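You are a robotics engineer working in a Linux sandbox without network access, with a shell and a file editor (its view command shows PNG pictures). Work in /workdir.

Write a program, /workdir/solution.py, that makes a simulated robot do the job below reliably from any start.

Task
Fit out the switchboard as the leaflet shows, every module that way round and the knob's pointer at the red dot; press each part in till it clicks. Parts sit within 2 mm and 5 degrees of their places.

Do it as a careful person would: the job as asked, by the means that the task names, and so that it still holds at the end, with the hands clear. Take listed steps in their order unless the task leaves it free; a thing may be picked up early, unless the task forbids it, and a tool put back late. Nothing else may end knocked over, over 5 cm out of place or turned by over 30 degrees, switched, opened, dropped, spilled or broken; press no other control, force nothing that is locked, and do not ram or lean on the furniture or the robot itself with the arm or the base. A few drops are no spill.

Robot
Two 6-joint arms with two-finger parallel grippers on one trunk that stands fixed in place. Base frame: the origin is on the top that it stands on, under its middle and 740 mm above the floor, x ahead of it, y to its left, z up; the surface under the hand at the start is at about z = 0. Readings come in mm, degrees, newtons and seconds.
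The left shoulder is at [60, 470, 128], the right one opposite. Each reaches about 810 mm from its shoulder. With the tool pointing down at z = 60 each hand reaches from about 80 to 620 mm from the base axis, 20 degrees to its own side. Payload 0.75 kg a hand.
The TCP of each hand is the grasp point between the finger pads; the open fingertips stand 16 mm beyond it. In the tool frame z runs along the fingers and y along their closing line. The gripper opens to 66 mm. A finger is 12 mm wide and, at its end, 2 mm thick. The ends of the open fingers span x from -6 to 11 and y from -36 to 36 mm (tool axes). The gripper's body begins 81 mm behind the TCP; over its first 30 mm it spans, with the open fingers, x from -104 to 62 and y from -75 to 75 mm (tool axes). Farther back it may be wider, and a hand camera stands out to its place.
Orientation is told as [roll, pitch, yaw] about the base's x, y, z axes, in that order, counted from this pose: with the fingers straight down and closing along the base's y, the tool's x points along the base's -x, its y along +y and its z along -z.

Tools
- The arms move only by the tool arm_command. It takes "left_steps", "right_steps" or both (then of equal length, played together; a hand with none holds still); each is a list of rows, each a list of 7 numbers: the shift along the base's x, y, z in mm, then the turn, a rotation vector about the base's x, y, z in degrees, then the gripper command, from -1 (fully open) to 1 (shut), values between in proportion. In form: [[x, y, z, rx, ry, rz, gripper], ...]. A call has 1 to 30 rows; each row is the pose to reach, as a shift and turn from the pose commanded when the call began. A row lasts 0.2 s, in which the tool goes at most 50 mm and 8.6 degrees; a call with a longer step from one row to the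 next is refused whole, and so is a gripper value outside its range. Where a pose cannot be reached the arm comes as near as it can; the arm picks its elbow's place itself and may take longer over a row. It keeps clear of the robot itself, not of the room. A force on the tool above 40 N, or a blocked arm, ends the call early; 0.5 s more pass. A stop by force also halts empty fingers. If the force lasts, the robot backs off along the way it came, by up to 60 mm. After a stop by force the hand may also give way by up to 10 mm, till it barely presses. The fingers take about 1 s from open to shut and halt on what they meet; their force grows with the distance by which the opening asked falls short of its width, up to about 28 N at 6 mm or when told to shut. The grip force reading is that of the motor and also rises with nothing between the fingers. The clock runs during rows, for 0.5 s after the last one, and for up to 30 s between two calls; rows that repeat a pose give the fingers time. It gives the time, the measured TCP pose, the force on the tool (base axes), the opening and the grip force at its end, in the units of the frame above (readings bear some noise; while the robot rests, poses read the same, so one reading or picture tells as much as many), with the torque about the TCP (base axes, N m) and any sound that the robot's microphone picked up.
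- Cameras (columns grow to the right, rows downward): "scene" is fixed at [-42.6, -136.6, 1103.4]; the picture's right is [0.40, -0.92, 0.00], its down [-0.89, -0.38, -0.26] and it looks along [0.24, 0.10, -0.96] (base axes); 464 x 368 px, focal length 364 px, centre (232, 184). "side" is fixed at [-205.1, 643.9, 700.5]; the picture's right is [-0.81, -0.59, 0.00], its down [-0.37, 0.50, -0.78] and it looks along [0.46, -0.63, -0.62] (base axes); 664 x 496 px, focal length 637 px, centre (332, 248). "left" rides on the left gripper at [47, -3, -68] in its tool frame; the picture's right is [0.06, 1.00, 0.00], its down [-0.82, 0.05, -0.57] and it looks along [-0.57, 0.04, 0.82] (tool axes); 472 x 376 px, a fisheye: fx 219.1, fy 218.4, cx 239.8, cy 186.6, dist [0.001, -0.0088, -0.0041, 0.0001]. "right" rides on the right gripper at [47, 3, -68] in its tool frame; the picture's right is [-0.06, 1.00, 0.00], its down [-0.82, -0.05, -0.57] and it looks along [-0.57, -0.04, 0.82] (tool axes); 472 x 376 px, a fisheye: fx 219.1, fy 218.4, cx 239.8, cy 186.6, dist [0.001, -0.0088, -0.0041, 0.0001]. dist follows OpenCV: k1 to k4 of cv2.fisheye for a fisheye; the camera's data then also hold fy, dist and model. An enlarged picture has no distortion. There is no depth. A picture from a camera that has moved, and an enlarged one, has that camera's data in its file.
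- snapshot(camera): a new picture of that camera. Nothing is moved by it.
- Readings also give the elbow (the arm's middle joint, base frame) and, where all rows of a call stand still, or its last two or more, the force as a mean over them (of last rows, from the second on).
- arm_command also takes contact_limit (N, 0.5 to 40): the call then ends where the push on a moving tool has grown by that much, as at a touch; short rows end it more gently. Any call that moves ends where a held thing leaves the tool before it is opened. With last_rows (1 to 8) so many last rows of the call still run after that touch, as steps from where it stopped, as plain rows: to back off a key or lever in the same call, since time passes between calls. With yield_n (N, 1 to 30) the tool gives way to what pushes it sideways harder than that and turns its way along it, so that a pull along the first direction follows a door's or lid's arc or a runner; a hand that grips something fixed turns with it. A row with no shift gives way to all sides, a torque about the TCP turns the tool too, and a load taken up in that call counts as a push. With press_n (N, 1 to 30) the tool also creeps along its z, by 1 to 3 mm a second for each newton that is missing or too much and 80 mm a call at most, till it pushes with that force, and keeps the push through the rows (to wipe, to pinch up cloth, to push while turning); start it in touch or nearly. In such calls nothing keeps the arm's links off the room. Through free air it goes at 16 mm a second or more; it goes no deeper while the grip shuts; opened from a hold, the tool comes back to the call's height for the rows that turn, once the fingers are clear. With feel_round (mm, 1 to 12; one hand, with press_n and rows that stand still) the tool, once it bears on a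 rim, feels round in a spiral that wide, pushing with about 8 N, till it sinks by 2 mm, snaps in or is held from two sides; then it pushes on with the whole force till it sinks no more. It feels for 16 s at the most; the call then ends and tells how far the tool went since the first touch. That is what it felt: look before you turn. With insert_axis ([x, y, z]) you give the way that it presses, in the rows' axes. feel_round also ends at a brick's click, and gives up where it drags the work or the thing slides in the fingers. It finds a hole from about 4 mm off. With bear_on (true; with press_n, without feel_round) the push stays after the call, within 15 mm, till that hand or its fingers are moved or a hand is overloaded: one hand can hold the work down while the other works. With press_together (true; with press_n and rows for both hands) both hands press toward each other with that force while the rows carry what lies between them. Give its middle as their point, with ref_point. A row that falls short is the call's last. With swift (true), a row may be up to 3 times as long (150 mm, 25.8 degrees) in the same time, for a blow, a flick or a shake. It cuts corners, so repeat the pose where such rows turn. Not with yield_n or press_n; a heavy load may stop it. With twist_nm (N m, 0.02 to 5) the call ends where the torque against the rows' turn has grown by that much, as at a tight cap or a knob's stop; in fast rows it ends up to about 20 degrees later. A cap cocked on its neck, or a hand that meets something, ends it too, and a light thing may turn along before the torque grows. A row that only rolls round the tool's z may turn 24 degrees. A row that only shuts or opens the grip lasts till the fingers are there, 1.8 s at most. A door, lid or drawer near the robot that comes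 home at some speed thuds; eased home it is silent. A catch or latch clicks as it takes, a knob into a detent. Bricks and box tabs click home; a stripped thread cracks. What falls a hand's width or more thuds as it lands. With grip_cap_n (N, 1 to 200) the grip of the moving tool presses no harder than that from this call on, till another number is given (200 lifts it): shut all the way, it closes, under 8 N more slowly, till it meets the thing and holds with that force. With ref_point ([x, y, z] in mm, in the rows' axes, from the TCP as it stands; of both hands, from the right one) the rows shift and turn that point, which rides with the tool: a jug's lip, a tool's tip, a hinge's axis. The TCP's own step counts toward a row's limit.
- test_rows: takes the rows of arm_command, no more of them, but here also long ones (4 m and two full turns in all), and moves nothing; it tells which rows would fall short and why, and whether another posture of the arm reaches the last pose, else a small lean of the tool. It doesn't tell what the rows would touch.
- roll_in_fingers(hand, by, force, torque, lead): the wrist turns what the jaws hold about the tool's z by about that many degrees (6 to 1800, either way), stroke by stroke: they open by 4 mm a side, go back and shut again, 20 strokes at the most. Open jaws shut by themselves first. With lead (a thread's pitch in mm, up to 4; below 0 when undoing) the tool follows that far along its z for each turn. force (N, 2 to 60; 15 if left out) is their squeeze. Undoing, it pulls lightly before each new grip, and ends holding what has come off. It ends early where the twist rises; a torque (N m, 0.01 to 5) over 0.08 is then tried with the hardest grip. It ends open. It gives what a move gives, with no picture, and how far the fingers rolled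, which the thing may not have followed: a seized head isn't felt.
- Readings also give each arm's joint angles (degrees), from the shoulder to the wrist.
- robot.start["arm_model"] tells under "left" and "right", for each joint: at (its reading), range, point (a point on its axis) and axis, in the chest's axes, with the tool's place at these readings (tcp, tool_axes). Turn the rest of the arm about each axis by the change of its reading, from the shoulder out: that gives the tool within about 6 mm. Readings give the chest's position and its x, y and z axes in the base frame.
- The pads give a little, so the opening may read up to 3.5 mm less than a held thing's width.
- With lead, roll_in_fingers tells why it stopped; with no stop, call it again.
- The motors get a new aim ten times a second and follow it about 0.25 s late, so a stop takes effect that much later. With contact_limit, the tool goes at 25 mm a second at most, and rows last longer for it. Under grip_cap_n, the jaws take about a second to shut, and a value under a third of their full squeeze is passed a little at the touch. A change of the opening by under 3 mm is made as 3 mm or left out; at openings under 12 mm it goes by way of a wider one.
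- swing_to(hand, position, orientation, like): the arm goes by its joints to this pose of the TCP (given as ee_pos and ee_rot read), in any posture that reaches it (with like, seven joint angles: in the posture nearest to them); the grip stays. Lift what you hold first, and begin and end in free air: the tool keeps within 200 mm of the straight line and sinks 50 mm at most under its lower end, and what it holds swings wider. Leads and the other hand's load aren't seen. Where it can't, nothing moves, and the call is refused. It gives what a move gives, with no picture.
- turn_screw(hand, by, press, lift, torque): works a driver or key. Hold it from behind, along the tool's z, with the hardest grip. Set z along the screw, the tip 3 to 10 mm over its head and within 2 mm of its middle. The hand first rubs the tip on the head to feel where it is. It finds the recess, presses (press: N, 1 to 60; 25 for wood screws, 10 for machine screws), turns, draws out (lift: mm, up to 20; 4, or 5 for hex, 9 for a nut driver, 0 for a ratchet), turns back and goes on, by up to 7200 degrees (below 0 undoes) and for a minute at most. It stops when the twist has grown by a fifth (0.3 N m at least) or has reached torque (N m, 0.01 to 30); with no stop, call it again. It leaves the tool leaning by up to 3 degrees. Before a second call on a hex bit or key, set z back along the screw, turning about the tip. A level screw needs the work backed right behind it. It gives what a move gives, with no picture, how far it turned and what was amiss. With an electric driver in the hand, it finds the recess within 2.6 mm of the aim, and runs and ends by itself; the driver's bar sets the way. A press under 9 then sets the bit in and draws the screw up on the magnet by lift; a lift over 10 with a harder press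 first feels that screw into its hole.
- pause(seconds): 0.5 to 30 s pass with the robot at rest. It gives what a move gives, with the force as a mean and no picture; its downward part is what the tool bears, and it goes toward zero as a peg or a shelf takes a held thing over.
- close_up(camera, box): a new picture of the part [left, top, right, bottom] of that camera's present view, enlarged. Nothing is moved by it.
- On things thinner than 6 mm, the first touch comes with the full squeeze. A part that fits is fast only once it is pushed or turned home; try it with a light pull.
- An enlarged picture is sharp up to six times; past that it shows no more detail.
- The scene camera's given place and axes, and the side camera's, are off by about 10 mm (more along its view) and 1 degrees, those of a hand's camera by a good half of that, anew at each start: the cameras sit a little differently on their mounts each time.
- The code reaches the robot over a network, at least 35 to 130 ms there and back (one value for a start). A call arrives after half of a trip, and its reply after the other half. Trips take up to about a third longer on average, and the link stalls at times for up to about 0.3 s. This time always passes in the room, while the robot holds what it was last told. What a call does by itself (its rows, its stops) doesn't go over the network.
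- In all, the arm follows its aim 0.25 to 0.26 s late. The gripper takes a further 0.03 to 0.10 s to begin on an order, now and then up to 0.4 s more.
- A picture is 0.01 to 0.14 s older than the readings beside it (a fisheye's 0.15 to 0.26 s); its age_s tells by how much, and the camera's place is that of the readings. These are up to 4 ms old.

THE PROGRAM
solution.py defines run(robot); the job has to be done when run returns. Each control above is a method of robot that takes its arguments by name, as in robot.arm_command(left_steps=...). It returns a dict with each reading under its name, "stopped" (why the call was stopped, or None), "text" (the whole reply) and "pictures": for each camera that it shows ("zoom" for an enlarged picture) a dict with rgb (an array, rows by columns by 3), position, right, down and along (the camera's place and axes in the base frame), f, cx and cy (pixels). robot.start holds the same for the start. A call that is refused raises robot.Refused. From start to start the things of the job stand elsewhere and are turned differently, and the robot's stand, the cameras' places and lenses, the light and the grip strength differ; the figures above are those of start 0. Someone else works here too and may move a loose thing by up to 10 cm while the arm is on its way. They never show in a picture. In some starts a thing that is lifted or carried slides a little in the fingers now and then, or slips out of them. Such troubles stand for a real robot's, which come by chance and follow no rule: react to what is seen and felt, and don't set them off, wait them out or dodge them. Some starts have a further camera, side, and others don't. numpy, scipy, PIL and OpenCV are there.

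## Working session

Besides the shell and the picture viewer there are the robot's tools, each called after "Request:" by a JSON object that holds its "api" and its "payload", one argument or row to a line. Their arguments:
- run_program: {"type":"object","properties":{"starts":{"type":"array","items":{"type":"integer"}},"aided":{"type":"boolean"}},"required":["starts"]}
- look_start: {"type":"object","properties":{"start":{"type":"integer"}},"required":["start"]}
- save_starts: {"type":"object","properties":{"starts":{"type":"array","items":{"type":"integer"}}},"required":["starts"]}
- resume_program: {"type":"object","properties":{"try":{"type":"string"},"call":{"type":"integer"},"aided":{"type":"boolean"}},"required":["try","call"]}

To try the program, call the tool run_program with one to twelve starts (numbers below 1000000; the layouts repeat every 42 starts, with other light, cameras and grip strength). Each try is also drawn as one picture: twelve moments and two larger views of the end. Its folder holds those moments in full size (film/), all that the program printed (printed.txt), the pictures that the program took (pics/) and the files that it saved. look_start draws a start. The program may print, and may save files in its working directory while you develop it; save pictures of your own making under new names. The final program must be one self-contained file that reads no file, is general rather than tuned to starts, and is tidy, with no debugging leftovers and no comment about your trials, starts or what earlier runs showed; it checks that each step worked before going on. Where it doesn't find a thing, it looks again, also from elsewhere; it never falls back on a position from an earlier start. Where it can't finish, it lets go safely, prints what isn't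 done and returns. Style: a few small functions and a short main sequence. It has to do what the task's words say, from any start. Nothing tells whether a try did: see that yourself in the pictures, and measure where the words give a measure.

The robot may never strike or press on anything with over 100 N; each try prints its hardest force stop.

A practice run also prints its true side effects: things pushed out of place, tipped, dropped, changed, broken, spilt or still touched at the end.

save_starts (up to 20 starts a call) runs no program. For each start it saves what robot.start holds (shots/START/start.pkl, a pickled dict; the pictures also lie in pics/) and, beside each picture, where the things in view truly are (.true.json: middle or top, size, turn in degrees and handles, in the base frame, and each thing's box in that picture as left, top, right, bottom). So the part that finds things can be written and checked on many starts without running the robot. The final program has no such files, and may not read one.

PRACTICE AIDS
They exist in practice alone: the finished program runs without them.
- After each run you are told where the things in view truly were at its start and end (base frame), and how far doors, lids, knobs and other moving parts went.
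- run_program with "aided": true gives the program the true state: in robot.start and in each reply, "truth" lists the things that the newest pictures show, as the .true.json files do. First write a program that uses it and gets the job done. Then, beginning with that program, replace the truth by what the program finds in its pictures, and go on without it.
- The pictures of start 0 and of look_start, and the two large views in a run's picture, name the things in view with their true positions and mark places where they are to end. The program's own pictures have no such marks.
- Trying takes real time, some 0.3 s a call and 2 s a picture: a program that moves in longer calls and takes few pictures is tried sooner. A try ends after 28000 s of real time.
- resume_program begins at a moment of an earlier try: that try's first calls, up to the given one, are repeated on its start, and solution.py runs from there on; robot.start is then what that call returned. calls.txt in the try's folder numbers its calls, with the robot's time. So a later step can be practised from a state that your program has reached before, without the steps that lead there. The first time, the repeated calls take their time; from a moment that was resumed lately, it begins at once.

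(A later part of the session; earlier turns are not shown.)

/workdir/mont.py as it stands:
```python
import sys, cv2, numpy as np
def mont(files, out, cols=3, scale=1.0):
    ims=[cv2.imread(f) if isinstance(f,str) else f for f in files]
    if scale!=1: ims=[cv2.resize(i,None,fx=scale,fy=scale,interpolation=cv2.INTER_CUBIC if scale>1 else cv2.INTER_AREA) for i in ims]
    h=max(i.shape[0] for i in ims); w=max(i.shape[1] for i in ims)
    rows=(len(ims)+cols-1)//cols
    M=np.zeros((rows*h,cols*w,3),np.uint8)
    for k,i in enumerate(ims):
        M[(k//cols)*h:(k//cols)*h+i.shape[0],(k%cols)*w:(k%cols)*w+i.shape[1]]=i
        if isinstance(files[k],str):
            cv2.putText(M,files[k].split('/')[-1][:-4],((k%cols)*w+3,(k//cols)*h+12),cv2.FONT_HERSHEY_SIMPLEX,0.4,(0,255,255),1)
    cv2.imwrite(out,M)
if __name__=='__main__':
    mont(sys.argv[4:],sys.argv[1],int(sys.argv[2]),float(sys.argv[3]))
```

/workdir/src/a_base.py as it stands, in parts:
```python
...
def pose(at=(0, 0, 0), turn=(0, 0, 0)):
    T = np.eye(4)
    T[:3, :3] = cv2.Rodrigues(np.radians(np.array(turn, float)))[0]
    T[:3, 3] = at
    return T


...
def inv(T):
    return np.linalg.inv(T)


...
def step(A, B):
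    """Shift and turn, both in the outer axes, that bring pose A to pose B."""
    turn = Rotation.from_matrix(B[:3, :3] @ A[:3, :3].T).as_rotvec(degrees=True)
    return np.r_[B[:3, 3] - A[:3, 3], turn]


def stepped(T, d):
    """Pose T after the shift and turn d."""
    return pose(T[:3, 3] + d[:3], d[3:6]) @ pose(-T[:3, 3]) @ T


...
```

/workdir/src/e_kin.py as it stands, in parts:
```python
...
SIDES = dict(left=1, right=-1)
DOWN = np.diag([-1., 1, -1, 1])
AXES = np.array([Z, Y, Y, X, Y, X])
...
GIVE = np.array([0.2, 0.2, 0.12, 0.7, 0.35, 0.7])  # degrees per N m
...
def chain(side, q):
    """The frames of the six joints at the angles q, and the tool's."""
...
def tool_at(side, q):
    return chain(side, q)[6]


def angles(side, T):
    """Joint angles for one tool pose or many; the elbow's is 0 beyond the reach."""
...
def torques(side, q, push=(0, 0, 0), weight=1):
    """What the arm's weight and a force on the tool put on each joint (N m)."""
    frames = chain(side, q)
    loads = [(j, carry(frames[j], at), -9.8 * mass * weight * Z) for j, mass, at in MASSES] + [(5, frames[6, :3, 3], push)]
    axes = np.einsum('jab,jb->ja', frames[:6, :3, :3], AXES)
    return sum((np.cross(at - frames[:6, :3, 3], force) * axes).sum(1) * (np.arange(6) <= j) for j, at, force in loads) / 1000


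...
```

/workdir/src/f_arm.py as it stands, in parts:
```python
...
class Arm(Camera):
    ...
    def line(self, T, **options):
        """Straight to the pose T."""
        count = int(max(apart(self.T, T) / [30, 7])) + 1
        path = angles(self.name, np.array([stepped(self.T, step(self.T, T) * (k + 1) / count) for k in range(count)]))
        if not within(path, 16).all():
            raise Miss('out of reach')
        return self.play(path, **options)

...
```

View /workdir/runs/012_start8/film.png

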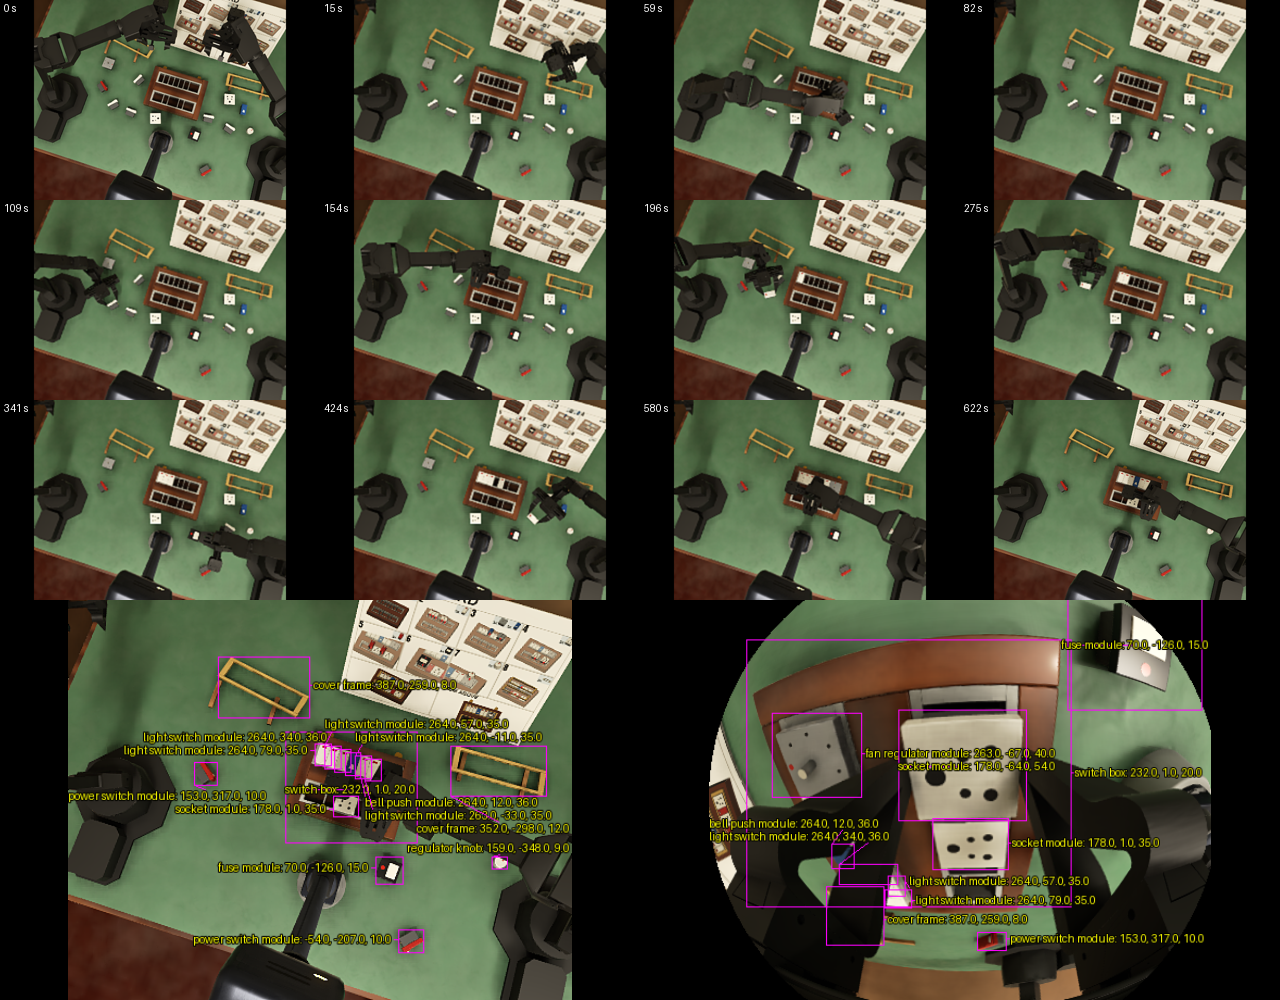

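```bash
cd /workdir && sed -n 120,401p runs/012_start8/notes.txt | grep -v ' hold \| box \|route\| gap \| down ' | cut -c1-110 | head -150; tail -50 runs/012_start8/notes.txt | head -38 | cut -c1-120
```

```text
 164   off [ 1.14 -0.3  20.74 -0.06  0.45 -0.28] 1.29
 167   off [ 0.95 -0.61 22.34 -0.05 -0.18 -0.02] 1.14
 170   off [-2.2   0.78 25.83 -0.24  0.35  0.12] 2.39
 173   off [ 0.63  0.63 24.02  0.4  -0.44  0.17] 0.96
 176   off [ 0.2  -1.44 24.34 -0.22 -0.23 -0.41] 1.56
 177   in [ 0.47  0.5   9.27  0.19 -0.43 -0.04] [-1.7, -0.1, 9.5] 1
 182   press 12 [ 0.66 -0.83  7.4 ] [1.6, -2.3, 9.1] 0
 183   press 18 [ 0.72 -0.24  5.5 ] [-0.8, 4.7, 6.7] 0
 184   press 23 [ 0.83 -0.34  4.69] [4.8, -6.8, 15.2] 0
 185   press 28 [ 0.84 -0.73  3.91] [3.2, -5.4, 19.5] 0
 186   press 28 [ 1.18 -0.34  1.73] [4.7, -7.0, 19.0] 0
 187   press 34 [ 1.9  -0.64 -1.07] [4.6, -8.4, 23.0] 1
 191   seated 1.00 [-0.62 -0.03  0.09  0.12  0.69  0.07]
 191 FITTED light True True 251.80
 194   poor light 0.61
 194   inspect light 0.61 [ 0.07 -0.6   1.09 -0.39 -0.07  0.69]
 204   put [ 1.08 -0.22 -1.27  0.13 -0.08  0.13] [3.2, -1.2, 6.5]
 209   inspect light 1.00 [ 1.6  -0.35 -0.14 -0.    0.68  0.27]
 216   off [ 0.6   2.36 47.24  0.21 -0.59 -0.48] 2.57
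 219   off [ 0.09 -0.19 33.25 -0.48  0.16 -0.19] 0.28
 222   off [ 0.28 -0.07 26.72 -0.14  0.19 -0.16] 0.35
 225   off [ 0.17 -0.08 23.76  0.    0.1   0.06] 0.22
 226   in [ 0.27  0.95  6.94  0.21 -0.39  0.16] [-0.7, 2.3, 8.3] 2
 231    STOP left [265.81  29.34  80.32] stopped in row 1 (left hand): the force on the tool changed by as muc
 231   press 12 [ 1.2  -1.48 13.69] [2.5, -5.9, 1.3] 0
 232   press 18 [-0.59  0.53  8.46] [3.2, -5.1, 2.6] 0
 233   press 23 [-0.16 -0.55  6.13] [0.5, -2.4, 4.1] 0
 234   press 28 [-0.37 -0.55  5.42] [-0.3, 0.9, 8.0] 0
 235   press 28 [-1.24 -0.46  4.24] [0.6, -3.2, 15.7] 0
 236   press 34 [-1.24 -0.46  4.14] [2.5, -4.3, 15.5] 0
 241   seated 0.99 [-0.24  0.34  0.76  1.76 -0.15 -0.39]
 241 FITTED light False True 310.40
 245   inspect light 0.91 [-0.03  0.91  0.08 -0.1   0.32  0.33]
 258    STOP right [  65.05 -211.15   18.21] stopped in row 4 (right hand): the force on the tool changed by a
 258   put [-0.19  1.25 -0.92  0.41  0.03 -0.03] [-1.2, -4.8, -1.8]
 264   inspect light 0.84 [-0.08  1.49 -0.52 -0.22 -0.29 -0.11]
 274   put [ 0.02  0.29 -0.96  0.29 -0.26 -0.46] [2.9, 1.4, 8.3]
 280   inspect light 0.73 [ 0.86 -0.45 -0.42  0.02 -0.17 -0.6 ]
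 287   off [ 2.99 -0.57 48.65 -0.05 -0.31 -0.36] 3.19
 290   off [-0.19  0.76 34.86  0.08 -0.02 -0.08] 0.81
 293   off [-0.23 -0.22 26.73 -0.22 -0.18  0.22] 0.41
 296   off [ 0.07 -0.13 21.68 -0.05  0.04  0.14] 0.19
 297   in [-0.46  0.41  9.5   0.38  0.32 -0.36] [-0.1, -0.1, 6.6] 0
 302   press 12 [0.42 0.17 6.04] [-0.6, 3.0, 8.0] 0
 303   press 18 [0.41 0.19 4.98] [-5.7, -9.7, 7.5] 0
 304   press 23 [0.11 0.62 2.64] [-2.9, -3.7, 12.3] 0
 305   press 28 [ 0.43  0.62 -0.95] [2.3, 5.9, 21.0] 1
 309   seated 0.98 [ 0.12 -0.06 -0.63 -0.77 -0.29 -0.22]
 309 FITTED light True True 406.00
 312   inspect light 0.71 [-0.98  2.34  0.31  0.11  0.68  0.1 ]
 323   put [0.32 1.38 0.77 0.19 0.04 0.08] [0.2, -1.3, 7.7]
 328   poor light 0.69
 328   inspect light 0.69 [ 0.37  1.36 -0.39 -0.22 -0.25 -1.08]
 335   off [-0.99 -1.78 45.68 -0.21 -0.33  0.1 ] 2.07
 338   off [ 0.3   0.13 33.77  0.23 -0.27  0.16] 0.40
 341   off [-0.63  0.88 29.25  0.16  0.34  0.01] 1.09
 344   off [-0.07  0.38 23.31  0.03  0.17  0.11] 0.42
 345   in [-0.4   0.04  7.72  0.06  0.13 -0.38] [0.9, 2.1, 5.9] 1
 350   press 12 [ 1.22 -0.27  6.73] [-3.1, -6.2, 4.3] 0
 351   press 18 [ 1.2  -0.27  5.97] [-3.1, -6.7, 6.9] 0
 352   press 23 [-0.06 -0.14  2.68] [1.9, 5.8, 13.3] 0
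 353   press 28 [ 0.14 -0.23  1.1 ] [-0.2, -0.2, 16.5] 0
 354   press 28 [ 0.55 -0.25 -0.41] [1.5, 4.1, 22.8] 1
 358   seated 1.00 [-0.46 -0.19 -0.28 -0.14  0.73 -0.12]
 358 FITTED light True True 466.30
 362   inspect regulator 0.98 [-2.43 -1.95  9.89  0.36 -0.68 -0.06]
 369   off [ 3.19  0.69 49.03 -0.48  0.41  0.09] 3.30
 372   off [-0.57 -0.47 28.54 -0.26  0.45  0.1 ] 0.80
 375   off [ 0.28  0.25 27.87  0.1  -0.09 -0.03] 0.40
 378   off [-0.66  0.48 22.81  0.39 -0.08 -0.02] 0.83
 381   off [-0.12 -1.21 24.19 -0.25 -0.04  0.03] 1.23
 384   off [-0.06  0.14 24.82  0.07  0.02 -0.01] 0.16
 385   in [ 1.17  0.87  7.39  0.27 -0.38  0.04] [1.1, -3.2, 3.7] 2
 390   press 12 [-0.72 -1.44  2.31] [-1.3, 2.9, 1.4] 0
 391   press 18 [-0.6  -0.94  1.51] [2.8, -9.6, 9.5] 0
 392   press 23 [-0.15 -1.03  0.25] [3.5, -9.1, 20.1] 1
 396   seated 1.00 [-1.01  0.21 -1.05  0.11  1.18 -0.1 ]
 396 FITTED regulator True True 506.80
 400   inspect bell 0.84 [-2.12  3.11  3.13 -0.02 -0.72  0.08]
 407   off [-1.23  0.09 48.63  1.12  0.7  -0.14] 1.29
 410   off [-0.11 -1.9  34.15 -0.27 -0.18  0.38] 1.99
 413   off [-0.52 -0.09 27.41 -0.31 -0.05  0.16] 0.60
 416   off [ 0.45  1.55 21.67  0.12 -0.43 -0.45] 1.74
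 419   off [ 0.4   0.93 20.23  0.04 -0.13 -0.2 ] 1.08
 422   off [ 1.46 -1.12 21.48 -0.41 -0.06  0.11] 1.89
 425   off [ 0.57 -0.28 24.98  0.07 -0.15  0.18] 0.72
 428   off [-1.15 -0.04 22.35 -0.45  1.77 -0.01] 1.16
 431   off [ 0.64  0.88 29.76  0.83 -1.1  -0.15] 1.15
 434   off [ 0.65 -0.19 22.2   0.65 -2.09 -0.02] 0.68
 437   off [-0.59 -0.31 18.89 -0.63  0.45  0.18] 0.74
 438   in [-0.06  0.68 11.15  0.09  0.64 -0.22] [0.1, -3.5, 7.5] 2
 443    STOP right [265.32   8.6   76.08] stopped in row 2 (right hand): the force on the tool changed by as m
 443   press 12 [ 0.2  -0.53  8.89] [-3.4, -8.7, -3.1] 0
 444   press 18 [0.5  0.07 9.42] [-4.5, -13.1, -2.0] 0
 445   press 23 [0.33 0.17 6.52] [1.7, 5.4, 7.6] 0
 446   press 28 [-0.16  0.29  4.33] [4.1, 8.2, 14.9] 0
 447   press 28 [-0.55  0.1   3.13] [2.2, 5.4, 19.2] 0
 448   press 34 [-0.55  0.1   3.03] [0.7, 4.2, 20.0] 0
 453   seated 0.89 [0.16 0.47 0.43 2.25 0.28 0.12]
 453 FITTED bell False True 559.90
 456   inspect socket 1.00 [ 0.51  0.06 -0.09 -0.35  0.37  0.01]
 463   off [-0.26 -0.43 46.05 -0.52 -0.38  0.18] 0.60
 466   off [ 0.03  0.93 35.71  0.08  0.15  0.07] 0.96
 469   off [-0.34  0.15 28.37  0.22  0.32 -0.06] 0.40
 472   off [-0.2  -0.38 22.72  0.14  0.2  -0.11] 0.49
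 473   in [ 0.29 -0.12  5.04  0.17 -0.   -0.1 ] [0.9, -0.2, 2.2] 2
 478   press 12 [ 0.12 -0.63  5.09] [0.9, 0.6, 3.9] 0
 479   press 18 [-0.01 -1.21  0.66] [-1.6, -9.3, 2.6] 0
 480   press 23 [ 0.31 -1.19 -0.35] [-1.7, -3.3, 16.9] 1
 484   seated 0.95 [ 0.27 -0.12 -0.46 -0.11 -1.24  0.05]
 484 FITTED socket True True 591.50
 488   inspect socket 0.90 [-1.21  1.89  3.89  0.54 -0.77 -0.21]
 496   off [ 1.36  0.59 48.98 -0.76 -0.01  0.12] 1.55
 499   off [-0.48 -0.37 32.48  0.26 -0.09  0.01] 0.61
 502   off [ 0.3  -1.21 26.47  0.21 -0.08 -0.01] 1.25
 505   off [-0.38 -0.56 22.85 -0.09  0.04  0.12] 0.74
 508   off [ 0.37  1.01 22.36 -0.37 -0.    0.02] 1.08
 511   off [ 0.85  0.08 22.35 -0.27 -0.17 -0.02] 0.86
 514   off [-0.19 -0.12 23.63  0.24  0.   -0.13] 0.29
 515    STOP right [179.   -64.23  74.26] stopped in row 1 (right hand): the force on the tool changed by as m
 515   in [-2.83  0.36 18.52  0.43  1.21  0.08] [-0.3, -2.3, -1.5] 3
Traceback (most recent call last):
  File "solution.py", line 1213, in run
    try: _run(r)
         ~~~~^^^
  File "solution.py", line 1190, in run
    fit_in(job, kind, place)
    ~~~~~~^^^^^^^^^^^^^^^^^^
  File "solution.py", line 1172, in fit_in
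    goal = insert(job, arm, place)
  File "solution.py", line 1121, in insert
    raise Miss('it did not go in')
<run_path>.Miss: it did not go in

 472   box 0.87 [ 0.55  1.19  0.25 -0.    0.04 -0.35]
 472   off [-0.2  -0.38 22.72  0.14  0.2  -0.11] 0.49
 473   in [ 0.29 -0.12  5.04  0.17 -0.   -0.1 ] [0.9, -0.2, 2.2] 2
 478   press 12 [ 0.12 -0.63  5.09] [0.9, 0.6, 3.9] 0
 479   press 18 [-0.01 -1.21  0.66] [-1.6, -9.3, 2.6] 0
 480   press 23 [ 0.31 -1.19 -0.35] [-1.7, -3.3, 16.9] 1
 483   box 0.90 [ 0.86  1.25  0.18  0.01 -0.07 -0.31]
 484   seated 0.95 [ 0.27 -0.12 -0.46 -0.11 -1.24  0.05]
 484 FITTED socket True True 591.50
 484   route socket right cost 1.10 0.00 lean 0.00 direct
 488   inspect socket 0.90 [-1.21  1.89  3.89  0.54 -0.77 -0.21]
 488   route socket right cost 0.10 0.00 lean 0.00 direct
 490   down [-0.05 -0.84 -0.41 -0.22 -0.05 -0.31]
 491   gap 43.80 45.14
 496   hold 0.95 [ 0.95  0.49  0.15 -0.58  0.28  0.1 ]
 496   box 0.87 [ 0.64  0.85  0.06 -0.03  0.05 -0.27]
 496   off [ 1.36  0.59 48.98 -0.76 -0.01  0.12] 1.55
 499   hold 0.94 [ 0.24 -0.13  0.16  0.11 -0.05  0.03]
 499   box 0.91 [ 0.65  0.86  0.15 -0.04  0.1  -0.3 ]
 499   off [-0.48 -0.37 32.48  0.26 -0.09  0.01] 0.61
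 502   hold 0.94 [-0.54  0.03 -0.28  0.1  -0.01 -0.04]
 502   box 0.94 [ 0.68  1.22  0.34 -0.04  0.14 -0.28]
 502   off [ 0.3  -1.21 26.47  0.21 -0.08 -0.01] 1.25
 505   hold 0.94 [ 0.59  0.09  0.18 -0.12  0.02  0.05]
 505   box 0.92 [ 0.63  0.67  0.17 -0.06  0.16 -0.27]
 505   off [-0.38 -0.56 22.85 -0.09  0.04  0.12] 0.74
 508   hold 0.95 [-0.4  -0.09  0.11 -0.2   0.05 -0.09]
 508   box 0.92 [ 0.75  0.93  0.09 -0.08  0.09 -0.28]
 508   off [ 0.37  1.01 22.36 -0.37 -0.    0.02] 1.08
 511   hold 0.94 [ 0.06 -0.05 -0.02  0.1  -0.02  0.04]
 511   box 0.92 [ 0.62  0.81  0.32 -0.1   0.08 -0.28]
 511   off [ 0.85  0.08 22.35 -0.27 -0.17 -0.02] 0.86
 514   hold 0.95 [ 0.17  0.18 -0.55  0.1   0.    0.08]
 514   box 0.93 [ 0.7   0.87  0.43 -0.07  0.09 -0.26]
 514   off [-0.19 -0.12 23.63  0.24  0.   -0.13] 0.29
 515    STOP right [179.   -64.23  74.26] stopped in row 1 (right hand): the force on the tool changed by as much as was
 515   in [-2.83  0.36 18.52  0.43  1.21  0.08] [-0.3, -2.3, -1.5] 3
Traceback (most recent call last):
```

```bash
cd /workdir && cat > a1.py <<'EOF'
from dv import *
L=pickle.load(open('runs/012_start8/rec.pkl','rb'))['log']
for i in (95,96,515): print(i,L[i][0],{k:v for k,v in L[i][1].items() if 'steps' not in k},L[i][2]['text'][:900],'\n')
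print(L[514][2].keys())
EOF
python3 a1.py; head -30 runs/012_start8/calls.txt
```

```text
95 arm_command {'contact_limit': 10} time: 150.3
left_ee_pos: [267.6, 84.6, 70.9]
left_ee_rot: [0.6, 0.2, -93.6]
left_force: [-3.3, 5.6, -1.7]
left_wrist_torque: [-0.16, -0.15, -0.01]
left_finger_gap: 0.0
left_gripper_force: 25.7
left_joint angles: [62.0, 20.6, 0.0, 92.4, -0.7, 66.9, -31.4]
left_elbow: [136.0, 327.9, 388.0]
right_ee_pos: [331.0, -565.3, 217.4]
right_ee_rot: [-2.8, -3.1, -15.9]
right_force: [1.2, 0.7, 0.3]
right_wrist_torque: [-0.01, -0.01, -0.01]
right_finger_gap: 66.0
right_gripper_force: 0.1
right_joint angles: [-17.4, -15.6, 0.0, 108.8, -2.8, 83.7, -1.3]
right_elbow: [37.9, -463.1, 433.0]
left joints allow a turn about the tool's z of: [140.0, -200.0]
chest position: [-0.0, 0.1, 128.1]
chest axes: [[1.0, 0.0, 0.0], [0.0, 1.0, 0.0], [0.0, 0.0, 1.0]]
stopped in row 2 (left hand): the force on the tool changed by as much as was asked; the commanded pose now lies on the row's line, as far along as the tool g 

96 arm_command {} time: 151.6
left_ee_pos: [268.5, 84.7, 71.0]
left_ee_rot: [1.0, 0.5, -93.5]
left_force: [-4.0, 10.4, 2.3]
left_wrist_torque: [-0.17, -0.02, -0.01]
left_finger_gap: 0.0
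left_gripper_force: 25.1
left_joint angles: [62.1, 20.7, 0.0, 92.3, -1.3, 67.0, -31.0]
left_elbow: [136.0, 326.9, 388.1]
right_ee_pos: [331.0, -565.3, 217.4]
right_ee_rot: [-2.8, -3.1, -15.9]
right_force: [0.1, -0.4, -0.1]
right_wrist_torque: [0.02, -0.01, -0.03]
right_finger_gap: 66.0
right_gripper_force: 0.1
right_joint angles: [-17.4, -15.6, 0.0, 108.8, -2.8, 83.7, -1.3]
right_elbow: [37.9, -463.1, 433.0]
left joints allow a turn about the tool's z of: [140.0, -200.0]
chest position: [-0.0, 0.1, 128.1]
chest axes: [[1.0, 0.0, 0.0], [0.0, 1.0, 0.0], [0.0, 0.0, 1.0]] 

515 arm_command {'contact_limit': 12} time: 622.3
left_ee_pos: [321.1, 565.3, 234.8]
left_ee_rot: [1.9, 2.1, 15.8]
left_force: [-0.1, 0.0, 0.1]
left_wrist_torque: [0.02, 0.05, -0.01]
left_finger_gap: 66.0
left_gripper_force: 0.1
left_joint angles: [-18.6, -14.1, 0.0, 103.9, -2.0, 92.2, -2.9]
left_elbow: [46.0, 465.0, 434.0]
right_ee_pos: [175.8, -57.0, 72.8]
right_ee_rot: [-3.3, -2.1, 92.8]
right_force: [-0.3, -2.3, -1.5]
right_wrist_torque: [0.23, -0.1, 0.04]
right_finger_gap: 43.8
right_gripper_force: 33.1
right_joint angles: [75.6, 17.2, 0.0, 97.3, -2.9, 62.5, -15.9]
right_elbow: [95.9, -329.0, 397.1]
right joints allow a turn about the tool's z of: [190.0, -160.0]
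chest position: [-0.0, 0.1, 128.1]
chest axes: [[1.0, 0.0, 0.0], [0.0, 1.0, 0.0], [0.0, 0.0, 1.0]]
stopped in row 1 (right hand): the force on the tool changed by as much as was asked; the commanded pose now lies on the row's line, as far along as the tool got 

dict_keys(['stopped', 'text', '3.06 times; it has an f, cx and cy of its own', 'truth', 'pictures'])
1 4.2 s arm_command
2 8.4 s arm_command
3 8.6 s snapshot
4 8.7 s close_up
5 8.9 s snapshot
6 14.6 s arm_command
7 16.6 s arm_command
8 16.7 s snapshot
9 20.7 s arm_command
10 20.8 s snapshot
11 23.8 s arm_command
12 23.9 s snapshot
13 29.4 s arm_command
14 31.6 s arm_command
15 31.7 s snapshot
16 35.5 s arm_command
17 35.6 s snapshot
18 38.7 s arm_command
19 38.8 s snapshot
20 44.7 s arm_command
21 49.9 s arm_command
22 50.1 s snapshot
23 54.5 s arm_command
24 54.6 s snapshot
25 59.0 s arm_command
26 59.1 s snapshot
27 62.7 s arm_command
28 62.8 s snapshot
29 65.2 s arm_command
30 65.3 s snapshot
```

```bash
cd /workdir && cat > a1.py <<'EOF'
from dv import *
L=pickle.load(open('runs/012_start8/rec.pkl','rb'))['log']
for i in (95,515): print(i,L[i][2]['text'][880:1400],'\n', L[i][2]['stopped'])
print({k:v for k,v in L[100][2].items() if k not in('pictures','truth','text')})
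print(L[100][2]['pictures'].keys(), L[99][2]['pictures'].keys())
for i in (90,94,95,96,97,98,99,100,515):
    k=L[i][1]; s=k.get('left_steps') or k.get('right_steps'); print(i,len(s),np.round(s[0],1),np.round(s[-1],1))
EOF
python3 a1.py; ls runs/012_start8/pics | wc -l; du -sh runs; df -h . | tail -1
```

```text
95  along as the tool got 
 stopped in row 2 (left hand): the force on the tool changed by as much as was asked; the commanded pose now lies on the row's line, as far along as the tool got
515 ong as the tool got 
 stopped in row 1 (right hand): the force on the tool changed by as much as was asked; the commanded pose now lies on the row's line, as far along as the tool got
{'stopped': None, 'time': 156.0, 'left_ee_pos': [268.2, 85.0, 65.0], 'left_ee_rot': [0.6, 0.6, -93.8], 'left_force': [2.6, -2.0, 19.9], 'left_wrist_torque': [0.34, 0.09, 0.0], 'left_finger_gap': 0.0, 'left_gripper_force': 25.8, 'left_joint angles': [62.0, 21.2, 0.0, 92.6, -1.0, 66.4, -31.5], 'left_elbow': [137.0, 325.1, 386.0], 'right_ee_pos': [331.0, -565.3, 217.5], 'right_ee_rot': [-2.8, -3.2, -15.9], 'right_force': [0.3, 0.0, 0.3], 'right_wrist_torque': [-0.01, 0.02, 0.0], 'right_finger_gap': 66.0, 'right_gripper_force': 0.0, 'right_joint angles': [-17.4, -15.6, 0.0, 108.8, -2.8, 83.7, -1.3], 'right_elbow': [37.9, -463.1, 433.0], "left joints allow a turn about the tool's z of": [140.0, -200.0], 'chest position': [-0.0, 0.1, 128.1], 'chest axes': [[1.0, 0.0, 0.0002], [0.0, 1.0, 0.0001], [-0.0002, -0.0001, 1.0]], 'heard': 'snap'}
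dict_keys([]) dict_keys([])
90 2 [  0.3  -0.1 -18.7  -0.   -0.2  -0.4   1. ] [  0.3  -0.1 -18.7  -0.   -0.2  -0.4   1. ]
94 2 [-0.8  3.7 -3.1 -0.4  0.4 -0.4  1. ] [-0.8  3.7 -3.1 -0.4  0.4 -0.4  1. ]
95 2 [  0.7   2.8 -28.7   1.7   0.7   0.4   1. ] [  0.7   2.8 -28.7   1.7   0.7   0.4   1. ]
96 3 [-0.3 -0.2 -2.7  0.5  0.1 -0.1  1. ] [-0.6 -0.4 -5.3  1.1  0.2 -0.2  1. ]
97 3 [-0.7  0.6 -2.5  0.3  0.2 -0.1  1. ] [-1.3  1.2 -4.9  0.6  0.5 -0.2  1. ]
98 2 [-0.6  1.3 -4.1  0.5  0.3  0.   1. ] [-0.6  1.3 -4.1  0.5  0.3  0.   1. ]
99 3 [-1.   1.7 -4.1  0.4  0.2 -0.   1. ] [-2.   3.4 -8.2  0.8  0.4 -0.   1. ]
100 2 [-0.1  0.1 -2.1  0.  -0.   0.3  1. ] [-0.1  0.1 -2.1  0.  -0.   0.3  1. ]
515 2 [ -0.   -3.4 -33.6  -1.9   0.9   0.3   1. ] [ -0.   -3.4 -33.6  -1.9   0.9   0.3   1. ]
418
489M	runs
/dev/vda        252G  2.1G   80G   3% /
```

```bash
cd /workdir && cat > a2.py <<'EOF'
from dv import *
import matplotlib; matplotlib.use('Agg'); import matplotlib.pyplot as plt
L=pickle.load(open(sys.argv[1]+'/rec.pkl','rb'))['log']
def told(r,s): return pose(r[s+'_ee_pos'],Rotation.from_euler('xyz',r[s+'_ee_rot'],degrees=True).as_rotvec(degrees=True))@DOWN
def jac(s,q):
    F=chain(s,q); ax=np.einsum('jab,jb->ja',F[:6,:3,:3],AXES); return np.c_[np.cross(ax,F[6,:3,3]-F[:6,:3,3])/1000,ax]
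fig,A=plt.subplots(4,6,figsize=(20,13))
for si,s in enumerate(SIDES):
    q=angles(s,told(L[0][2],s)); C=tool_at(s,q-GIVE*torques(s,q)); D=[]
    for i,(n,k,r) in enumerate(L):
        if n!='arm_command' or s+'_steps' not in k: continue
        if r['stopped']: break
        C=stepped(C,np.array(k[s+'_steps'][-1][:6])); q0=q; q=angles(s,told(r,s))
        tau=jac(s,q)@np.r_[r[s+'_force'],r[s+'_wrist_torque']]
        D.append(np.r_[angles(s,C)-q+GIVE*torques(s,q),q-q0,tau,torques(s,q)])
    D=np.array(D)
    for j in range(6):
        A[si*2,j].scatter(np.arcsinh(D[:,6+j]*5),D[:,j],c=np.abs(D[:,18+j]),s=14); A[si*2,j].set_title(f'{s} j{j} lead vs move')
        A[si*2+1,j].scatter(D[:,12+j],D[:,j],c=np.abs(D[:,18+j]),s=14); A[si*2+1,j].set_title('lead vs tau read')
plt.tight_layout(); plt.savefig('v/a2.png',dpi=75)
EOF
python3 a2.py runs/012_start8
```

```text
Traceback (most recent call last):
  File "/workdir/a2.py", line 2, in <module>
    import matplotlib; matplotlib.use('Agg'); import matplotlib.pyplot as plt
    ^^^^^^^^^^^^^^^^^
ModuleNotFoundError: No module named 'matplotlib'
```

View /workdir/v/a2.png

```text
The path /workdir/v/a2.png does not exist. Please provide a valid path.
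```

```bash
cd /workdir && cat > plot.py <<'EOF'
import numpy as np, cv2
def scatter(x,y,c=None,title='',w=330,h=240,line=False,img=None):
    im=np.full((h,w,3),255,'u1'); x=np.array(x,float); y=np.array(y,float)
    x0,x1,y0,y1=x.min(),x.max()+1e-9,y.min(),y.max()+1e-9
    fx=lambda v:int(35+(v-x0)/(x1-x0)*(w-45)); fy=lambda v:int(h-20-(v-y0)/(y1-y0)*(h-40))
    if x0<0<x1: cv2.line(im,(fx(0),20),(fx(0),h-20),(200,200,200))
    if y0<0<y1: cv2.line(im,(35,fy(0)),(w-10,fy(0)),(200,200,200))
    col=np.zeros((len(x),3),int) if c is None else cv2.applyColorMap(np.uint8(255*(np.array(c)-np.min(c))/(np.ptp(c)+1e-9))[:,None],cv2.COLORMAP_JET)[:,0].astype(int)
    for i,(a,b,k) in enumerate(zip(x,y,col)):
        cv2.circle(im,(fx(a),fy(b)),2,tuple(map(int,k)),-1)
        if line and i: cv2.line(im,(fx(x[i-1]),fy(y[i-1])),(fx(a),fy(b)),(170,170,170))
    T=lambda s,p: cv2.putText(im,s,p,0,0.38,(0,0,0),1,cv2.LINE_AA)
    T(title,(60,12)); T(f'{y1:.2f}',(0,24)); T(f'{y0:.2f}',(0,h-20)); T(f'{x0:.2f}',(30,h-5)); T(f'{x1:.2f}',(w-45,h-5))
    return im
def save(path,rows): cv2.imwrite(path,np.vstack([np.hstack(r) for r in rows]))
EOF
cat > a2.py <<'EOF'
from dv import *
from plot import *
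L=pickle.load(open(sys.argv[1]+'/rec.pkl','rb'))['log']
def told(r,s): return pose(r[s+'_ee_pos'],Rotation.from_euler('xyz',r[s+'_ee_rot'],degrees=True).as_rotvec(degrees=True))@DOWN
def jac(s,q):
    F=chain(s,q); ax=np.einsum('jab,jb->ja',F[:6,:3,:3],AXES); return np.c_[np.cross(ax,F[6,:3,3]-F[:6,:3,3])/1000,ax]
rows=[]
for si,s in enumerate(SIDES):
    q=angles(s,told(L[0][2],s)); C=tool_at(s,q-GIVE*torques(s,q)); D=[]
    for i,(n,k,r) in enumerate(L):
        if n!='arm_command' or s+'_steps' not in k: continue
        if r['stopped']: break
        C=stepped(C,np.array(k[s+'_steps'][-1][:6])); q0=q; q=angles(s,told(r,s))
        tau=jac(s,q)@np.r_[r[s+'_force'],r[s+'_wrist_torque']]
        D.append(np.r_[angles(s,C)-q+GIVE*torques(s,q),q-q0,tau,torques(s,q)])
    D=np.array(D)
    rows.append([scatter(np.arcsinh(D[:,6+j]*5),D[:,j],np.abs(D[:,18+j]),f'{s} j{j} lead vs move',w=280) for j in range(6)])
    rows.append([scatter(D[:,12+j],D[:,j],np.abs(D[:,18+j]),'lead vs tau read',w=280) for j in range(6)])
save('v/a2.png',rows)
EOF
python3 a2.py runs/012_start8
```

```text
(no output)
```

View /workdir/v/a2.png

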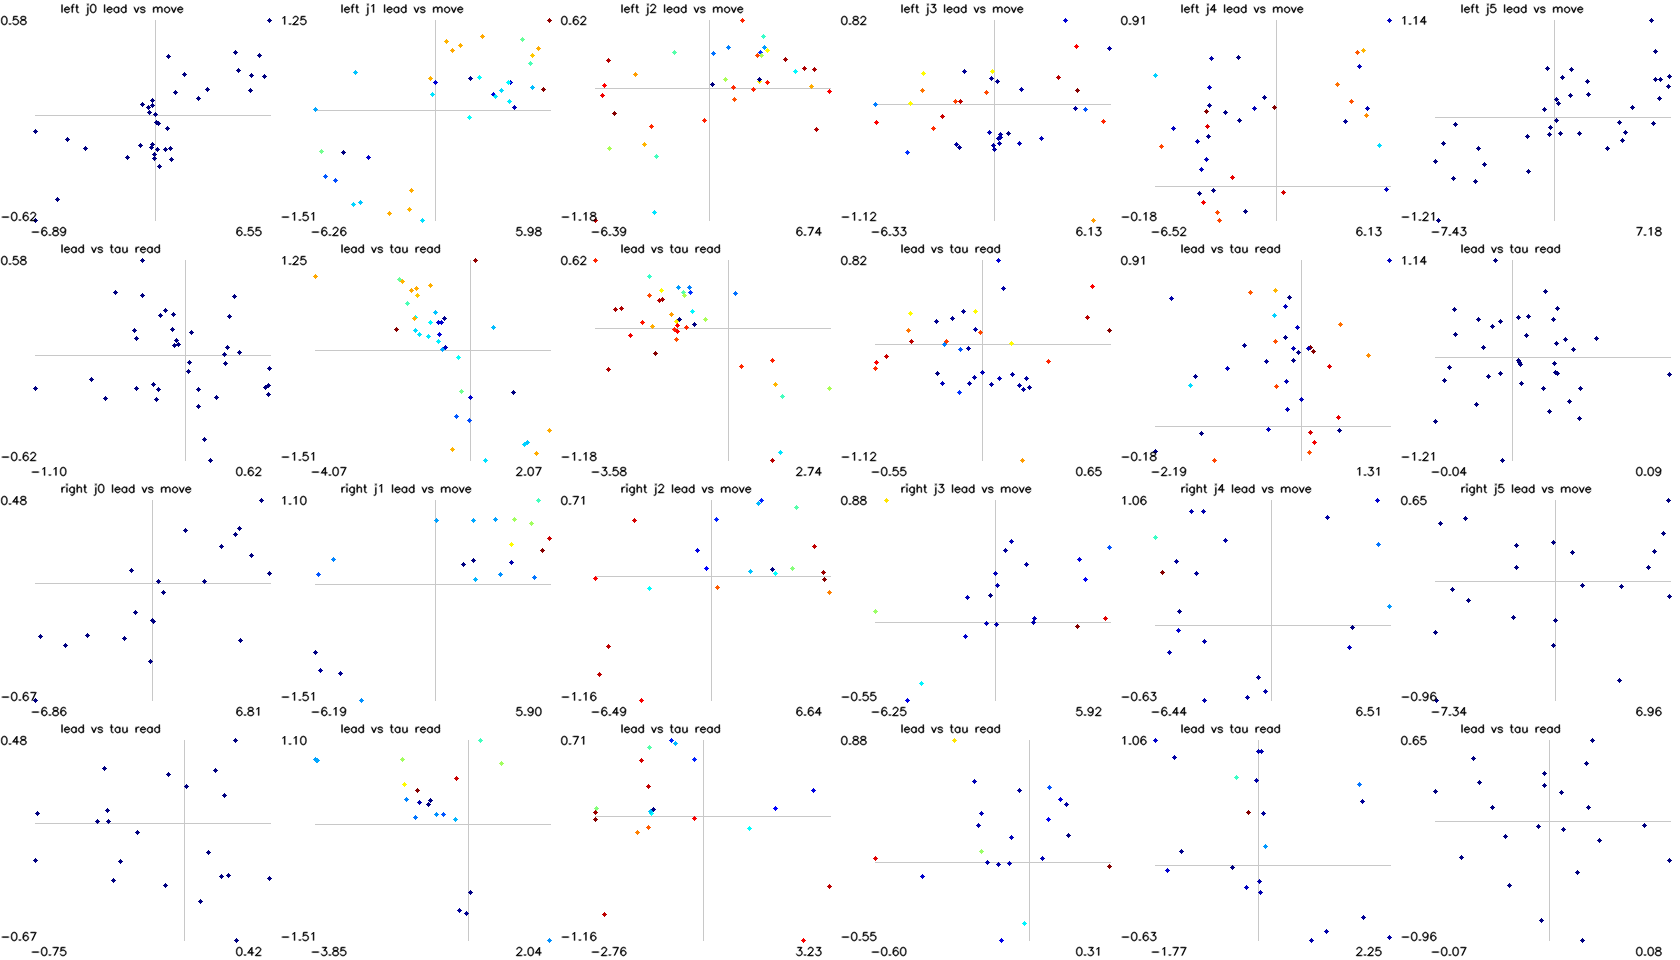

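```bash
cd /workdir && cat > a3.py <<'EOF'
from dv import *
L=pickle.load(open(sys.argv[1]+'/rec.pkl','rb'))['log']
def told(r,s): return pose(r[s+'_ee_pos'],Rotation.from_euler('xyz',r[s+'_ee_rot'],degrees=True).as_rotvec(degrees=True))@DOWN
def cam(p):
    T=pose(p['position']); T[:3,:3]=Rotation.from_matrix(np.c_[p['right'],p['down'],p['along']]).as_matrix(); return T
lens={s:inv(told(L[0][2],s))@cam(L[0][2]['pictures'][s]) for s in SIDES}
out=[]
for i,(n,k,r) in enumerate(L):
    if n=='snapshot' and k['camera'] in SIDES and L[i-1][0]=='arm_command':
        s=k['camera']; A=told(L[i-1][2],s); B=cam(r['pictures'][s])@inv(lens[s])
        out.append(np.r_[i,step(A,B),angles(s,B)-angles(s,A)])
out=np.array(out); print(out[:40]); print(np.abs(out).mean(0)); print(L[8][2].keys(), L[8][2]['pictures']['right'].keys(), L[8][2]['text'])
EOF
python3 a3.py runs/012_start8
```

```text
[[  8.    -1.33  -1.33  -0.16   0.04   0.15  -0.02  -0.04  -0.27   0.46   0.18  -0.05  -0.15]
 [ 10.    -1.08  -1.83   0.41   0.01   0.09  -0.     0.04  -0.6    0.97   0.1   -0.33   0.14]
 [ 12.    -0.47  -1.78  -0.42  -0.02   0.1   -0.    -0.    -0.28   0.38   0.06  -0.09   0.03]
 [ 15.    -0.77   0.67   0.06  -0.    -0.03  -0.01   0.14   0.04  -0.07  -0.03   0.01   0.16]
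 [ 17.     0.68  -0.4    0.21  -0.07   0.04  -0.04  -0.13  -0.03  -0.04   0.14   0.13  -0.19]
 [ 19.     0.28  -1.01   0.22  -0.04   0.01  -0.07  -0.06  -0.21   0.32   0.01  -0.07   0.02]
 [ 22.     0.68   0.45   0.15   0.05   0.06  -0.09   0.17  -0.04  -0.01  -0.25   0.09   0.4 ]
 [ 24.    -0.82  -0.26   0.21   0.01  -0.    -0.01  -0.12  -0.02  -0.01   0.01   0.03  -0.11]
 [ 26.    -1.15   0.79  -0.39  -0.04   0.08  -0.06  -0.09  -0.39   0.77  -0.14  -0.35  -0.22]
 [ 28.    -0.49   1.37  -0.74   0.03   0.13  -0.12   0.05  -0.22   0.34  -0.15  -0.2    0.16]
 [ 30.    -0.6    1.36  -0.38  -0.12   0.06  -0.06   0.11  -0.27   0.44  -0.27  -0.21   0.32]
 [ 32.    -0.12   1.53  -0.06  -0.11   0.09  -0.05   0.13  -0.45   0.85  -0.12  -0.37   0.32]
 [ 53.    -1.18   1.02  -0.05  -0.07  -0.07  -0.01  -0.3   -0.29   0.27   0.05  -0.05  -0.32]
 [ 56.    -1.73   1.06   0.18  -0.09   0.06  -0.03  -0.02  -0.39   0.37  -0.09   0.07   0.06]
 [ 64.     0.03  -0.16  -0.35   0.01   0.08  -0.06   0.     0.14  -0.06  -0.02   0.04   0.07]
 [ 72.     0.53  -0.12  -0.26   0.05   0.09   0.01   0.13   0.12  -0.08  -0.08   0.04   0.16]
 [ 79.    -1.16   0.32   0.07  -0.06  -0.03  -0.02  -0.11  -0.2    0.29  -0.    -0.15  -0.1 ]
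 [ 82.    -1.31   0.05   0.05  -0.02  -0.    -0.    -0.14  -0.13   0.2   -0.01  -0.08  -0.14]
 [ 85.    -1.29   0.22  -0.29  -0.01   0.     0.04  -0.13  -0.13   0.26  -0.01  -0.14  -0.18]
 [ 88.    -1.26   0.19  -0.08  -0.03  -0.02  -0.07  -0.13  -0.15   0.25   0.    -0.14  -0.07]
 [103.    -1.28  -0.09   0.07   0.01   0.01   0.    -0.15  -0.09   0.12  -0.    -0.01  -0.15]
 [106.    -0.07  -0.25  -0.05   0.07   0.08  -0.01   0.02   0.09  -0.1   -0.08   0.09   0.08]
 [113.    -0.28  -0.28   0.02   0.04   0.04   0.01  -0.06   0.06  -0.07  -0.04   0.06  -0.04]
 [121.    -0.2   -0.46  -0.19   0.05   0.07  -0.12  -0.1    0.13  -0.12   0.     0.07  -0.01]
 [129.    -1.12   1.05   0.47  -0.04  -0.01   0.01  -0.    -0.32   0.32  -0.03  -0.02   0.02]
 [138.     0.53   0.19  -0.17   0.07   0.1   -0.     0.15   0.07  -0.05  -0.08   0.07   0.2 ]
 [145.    -1.47   0.29  -0.05   0.04  -0.05  -0.07  -0.18  -0.16   0.27   0.06  -0.09  -0.13]
 [148.    -1.49   0.07  -0.21  -0.    -0.03  -0.09  -0.17  -0.14   0.27   0.02  -0.14  -0.09]
 [151.    -1.19   0.55  -0.16  -0.02  -0.04  -0.06  -0.11  -0.21   0.37   0.03  -0.2   -0.07]
 [154.    -1.31   0.13  -0.39  -0.05   0.04  -0.02  -0.11  -0.12   0.28  -0.06  -0.18  -0.09]
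 [157.    -1.17   0.19  -0.08   0.01  -0.04  -0.09  -0.14  -0.13   0.23   0.04  -0.11  -0.06]
 [160.    -1.37   0.23   0.14  -0.04  -0.04  -0.07  -0.15  -0.19   0.29   0.01  -0.14  -0.09]
 [163.    -1.19   0.34  -0.08  -0.07  -0.05  -0.08  -0.12  -0.2    0.35   0.02  -0.22  -0.06]
 [166.    -1.52   0.32  -0.03  -0.05   0.01  -0.04  -0.14  -0.2    0.33  -0.03  -0.17  -0.1 ]
 [169.    -1.41   0.13   0.22  -0.03  -0.02   0.    -0.15  -0.18   0.24  -0.    -0.1   -0.16]
 [172.    -1.36   0.02  -0.13   0.03  -0.04  -0.05  -0.17  -0.1    0.19   0.05  -0.08  -0.14]
 [175.    -1.51   0.4    0.08  -0.07  -0.02   0.    -0.14  -0.24   0.38  -0.02  -0.2   -0.14]
 [190.    -1.23  -0.02   0.18   0.02   0.02  -0.07  -0.13  -0.1    0.12  -0.01   0.01  -0.06]
 [193.    -1.39   1.08   0.3   -0.06   0.04   0.11   0.05  -0.33   0.42  -0.14  -0.05   0.09]
 [200.    -0.4   -0.12  -1.19   0.07   0.21  -0.12  -0.05   0.26  -0.    -0.04  -0.01   0.12]]
[262.21   1.12   0.46   0.22   0.03   0.05   0.04   0.13   0.14   0.21   0.06   0.1    0.14]
dict_keys(['stopped', 'text', 'taken', 'truth', 'pictures']) dict_keys(['position', 'right', 'down', 'along', 'f', 'cx', 'cy', 'fy', 'dist', 'model', 'age_s', 'rgb']) taken
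```

```bash
cd /workdir && cat >> a3.py <<'EOF'
print('-----')
for s in SIDES:
    A=[];b=[];Q=[]
    for i,(n,k,r) in enumerate(L):
        if n=='snapshot' and k['camera']==s and L[i-1][0]=='arm_command':
            T=told(L[i-1][2],s); A.append(np.c_[T[:3,:3],np.eye(3)]); b.append(np.array(r['pictures'][s]['position'])-T[:3,3])
            Q.append(np.r_[tool_at(s,np.array(L[i-1][2][s+'_joint angles'])[[0,1,3,4,5,6]]*[-SIDES[s],1,1,1,1,1])[:3,3]-T[:3,3], angles(s,T), L[i-1][2][s+'_joint angles']])
    x=np.linalg.lstsq(np.vstack(A),np.concatenate(b),rcond=None)[0]; res=(np.vstack(A)@x-np.concatenate(b)).reshape(-1,3)
    print(s,x,res.std(0)); print(res[:12].T); print(np.array(Q)[:4,3:])
EOF
python3 a3.py runs/012_start8 | sed -n '/-----/,$p'
```

```text
-----
left [ 47.05  -2.82 -68.61  -0.34   0.59   0.03] [0.15 0.17 0.2 ]
[[-0.03  0.08 -0.25  0.08 -0.08 -0.31 -0.06  0.4   0.16 -0.14 -0.15 -0.02]
 [-0.04 -0.15  0.05  0.19  0.02  0.05 -0.09 -0.02  0.02  0.11 -0.18  0.12]
 [-0.   -0.18 -0.01  0.24 -0.04 -0.09 -0.03  0.23  0.01  0.13 -0.13 -0.13]]
[[ -77.98    0.67  112.08    4.51   40.69 -135.34   78.      0.6     0.    112.1    -4.5    40.7   135.2 ]
 [ -66.74   16.25   83.44   -5.56   78.04  -19.08   66.7    16.2     0.     83.5     5.6    78.1    19.1 ]
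 [ -82.3    44.66   43.18   26.55  104.74   49.33   82.3    44.8     0.     43.    -26.5   104.9   -49.4 ]
 [ -81.13   -7.44  127.4    45.37   37.08   90.59   81.2    -7.4     0.    127.4   -45.5    37.1   -90.6 ]]
right [ 47.07   2.84 -68.43  -0.55  -0.53  -0.36] [0.15 0.16 0.19]
[[-0.14  0.06  0.14  0.01 -0.27  0.12 -0.08  0.06  0.01  0.05 -0.21 -0.12]
 [-0.03  0.2   0.05 -0.09 -0.03  0.04 -0.01  0.08  0.09  0.01 -0.   -0.25]
 [ 0.22 -0.36 -0.    0.    0.08  0.02 -0.16  0.22  0.01  0.07  0.06  0.3 ]]
[[  47.36   12.77  100.22   36.76   63.14 -132.51   47.4    12.8     0.    100.2    36.8    63.1  -132.6 ]
 [  77.67   38.04   48.34  -15.15   96.15 -126.99   77.7    37.9     0.     48.5   -15.2    96.   -127.  ]
 [  83.06   -2.8   125.1   -44.     33.28 -122.17   83.     -2.8     0.    125.2   -44.1    33.2  -122.1 ]
 [  62.38   16.13   86.44    3.64   75.41   12.19   62.4    16.1     0.     86.4     3.6    75.4    12.1 ]]
```

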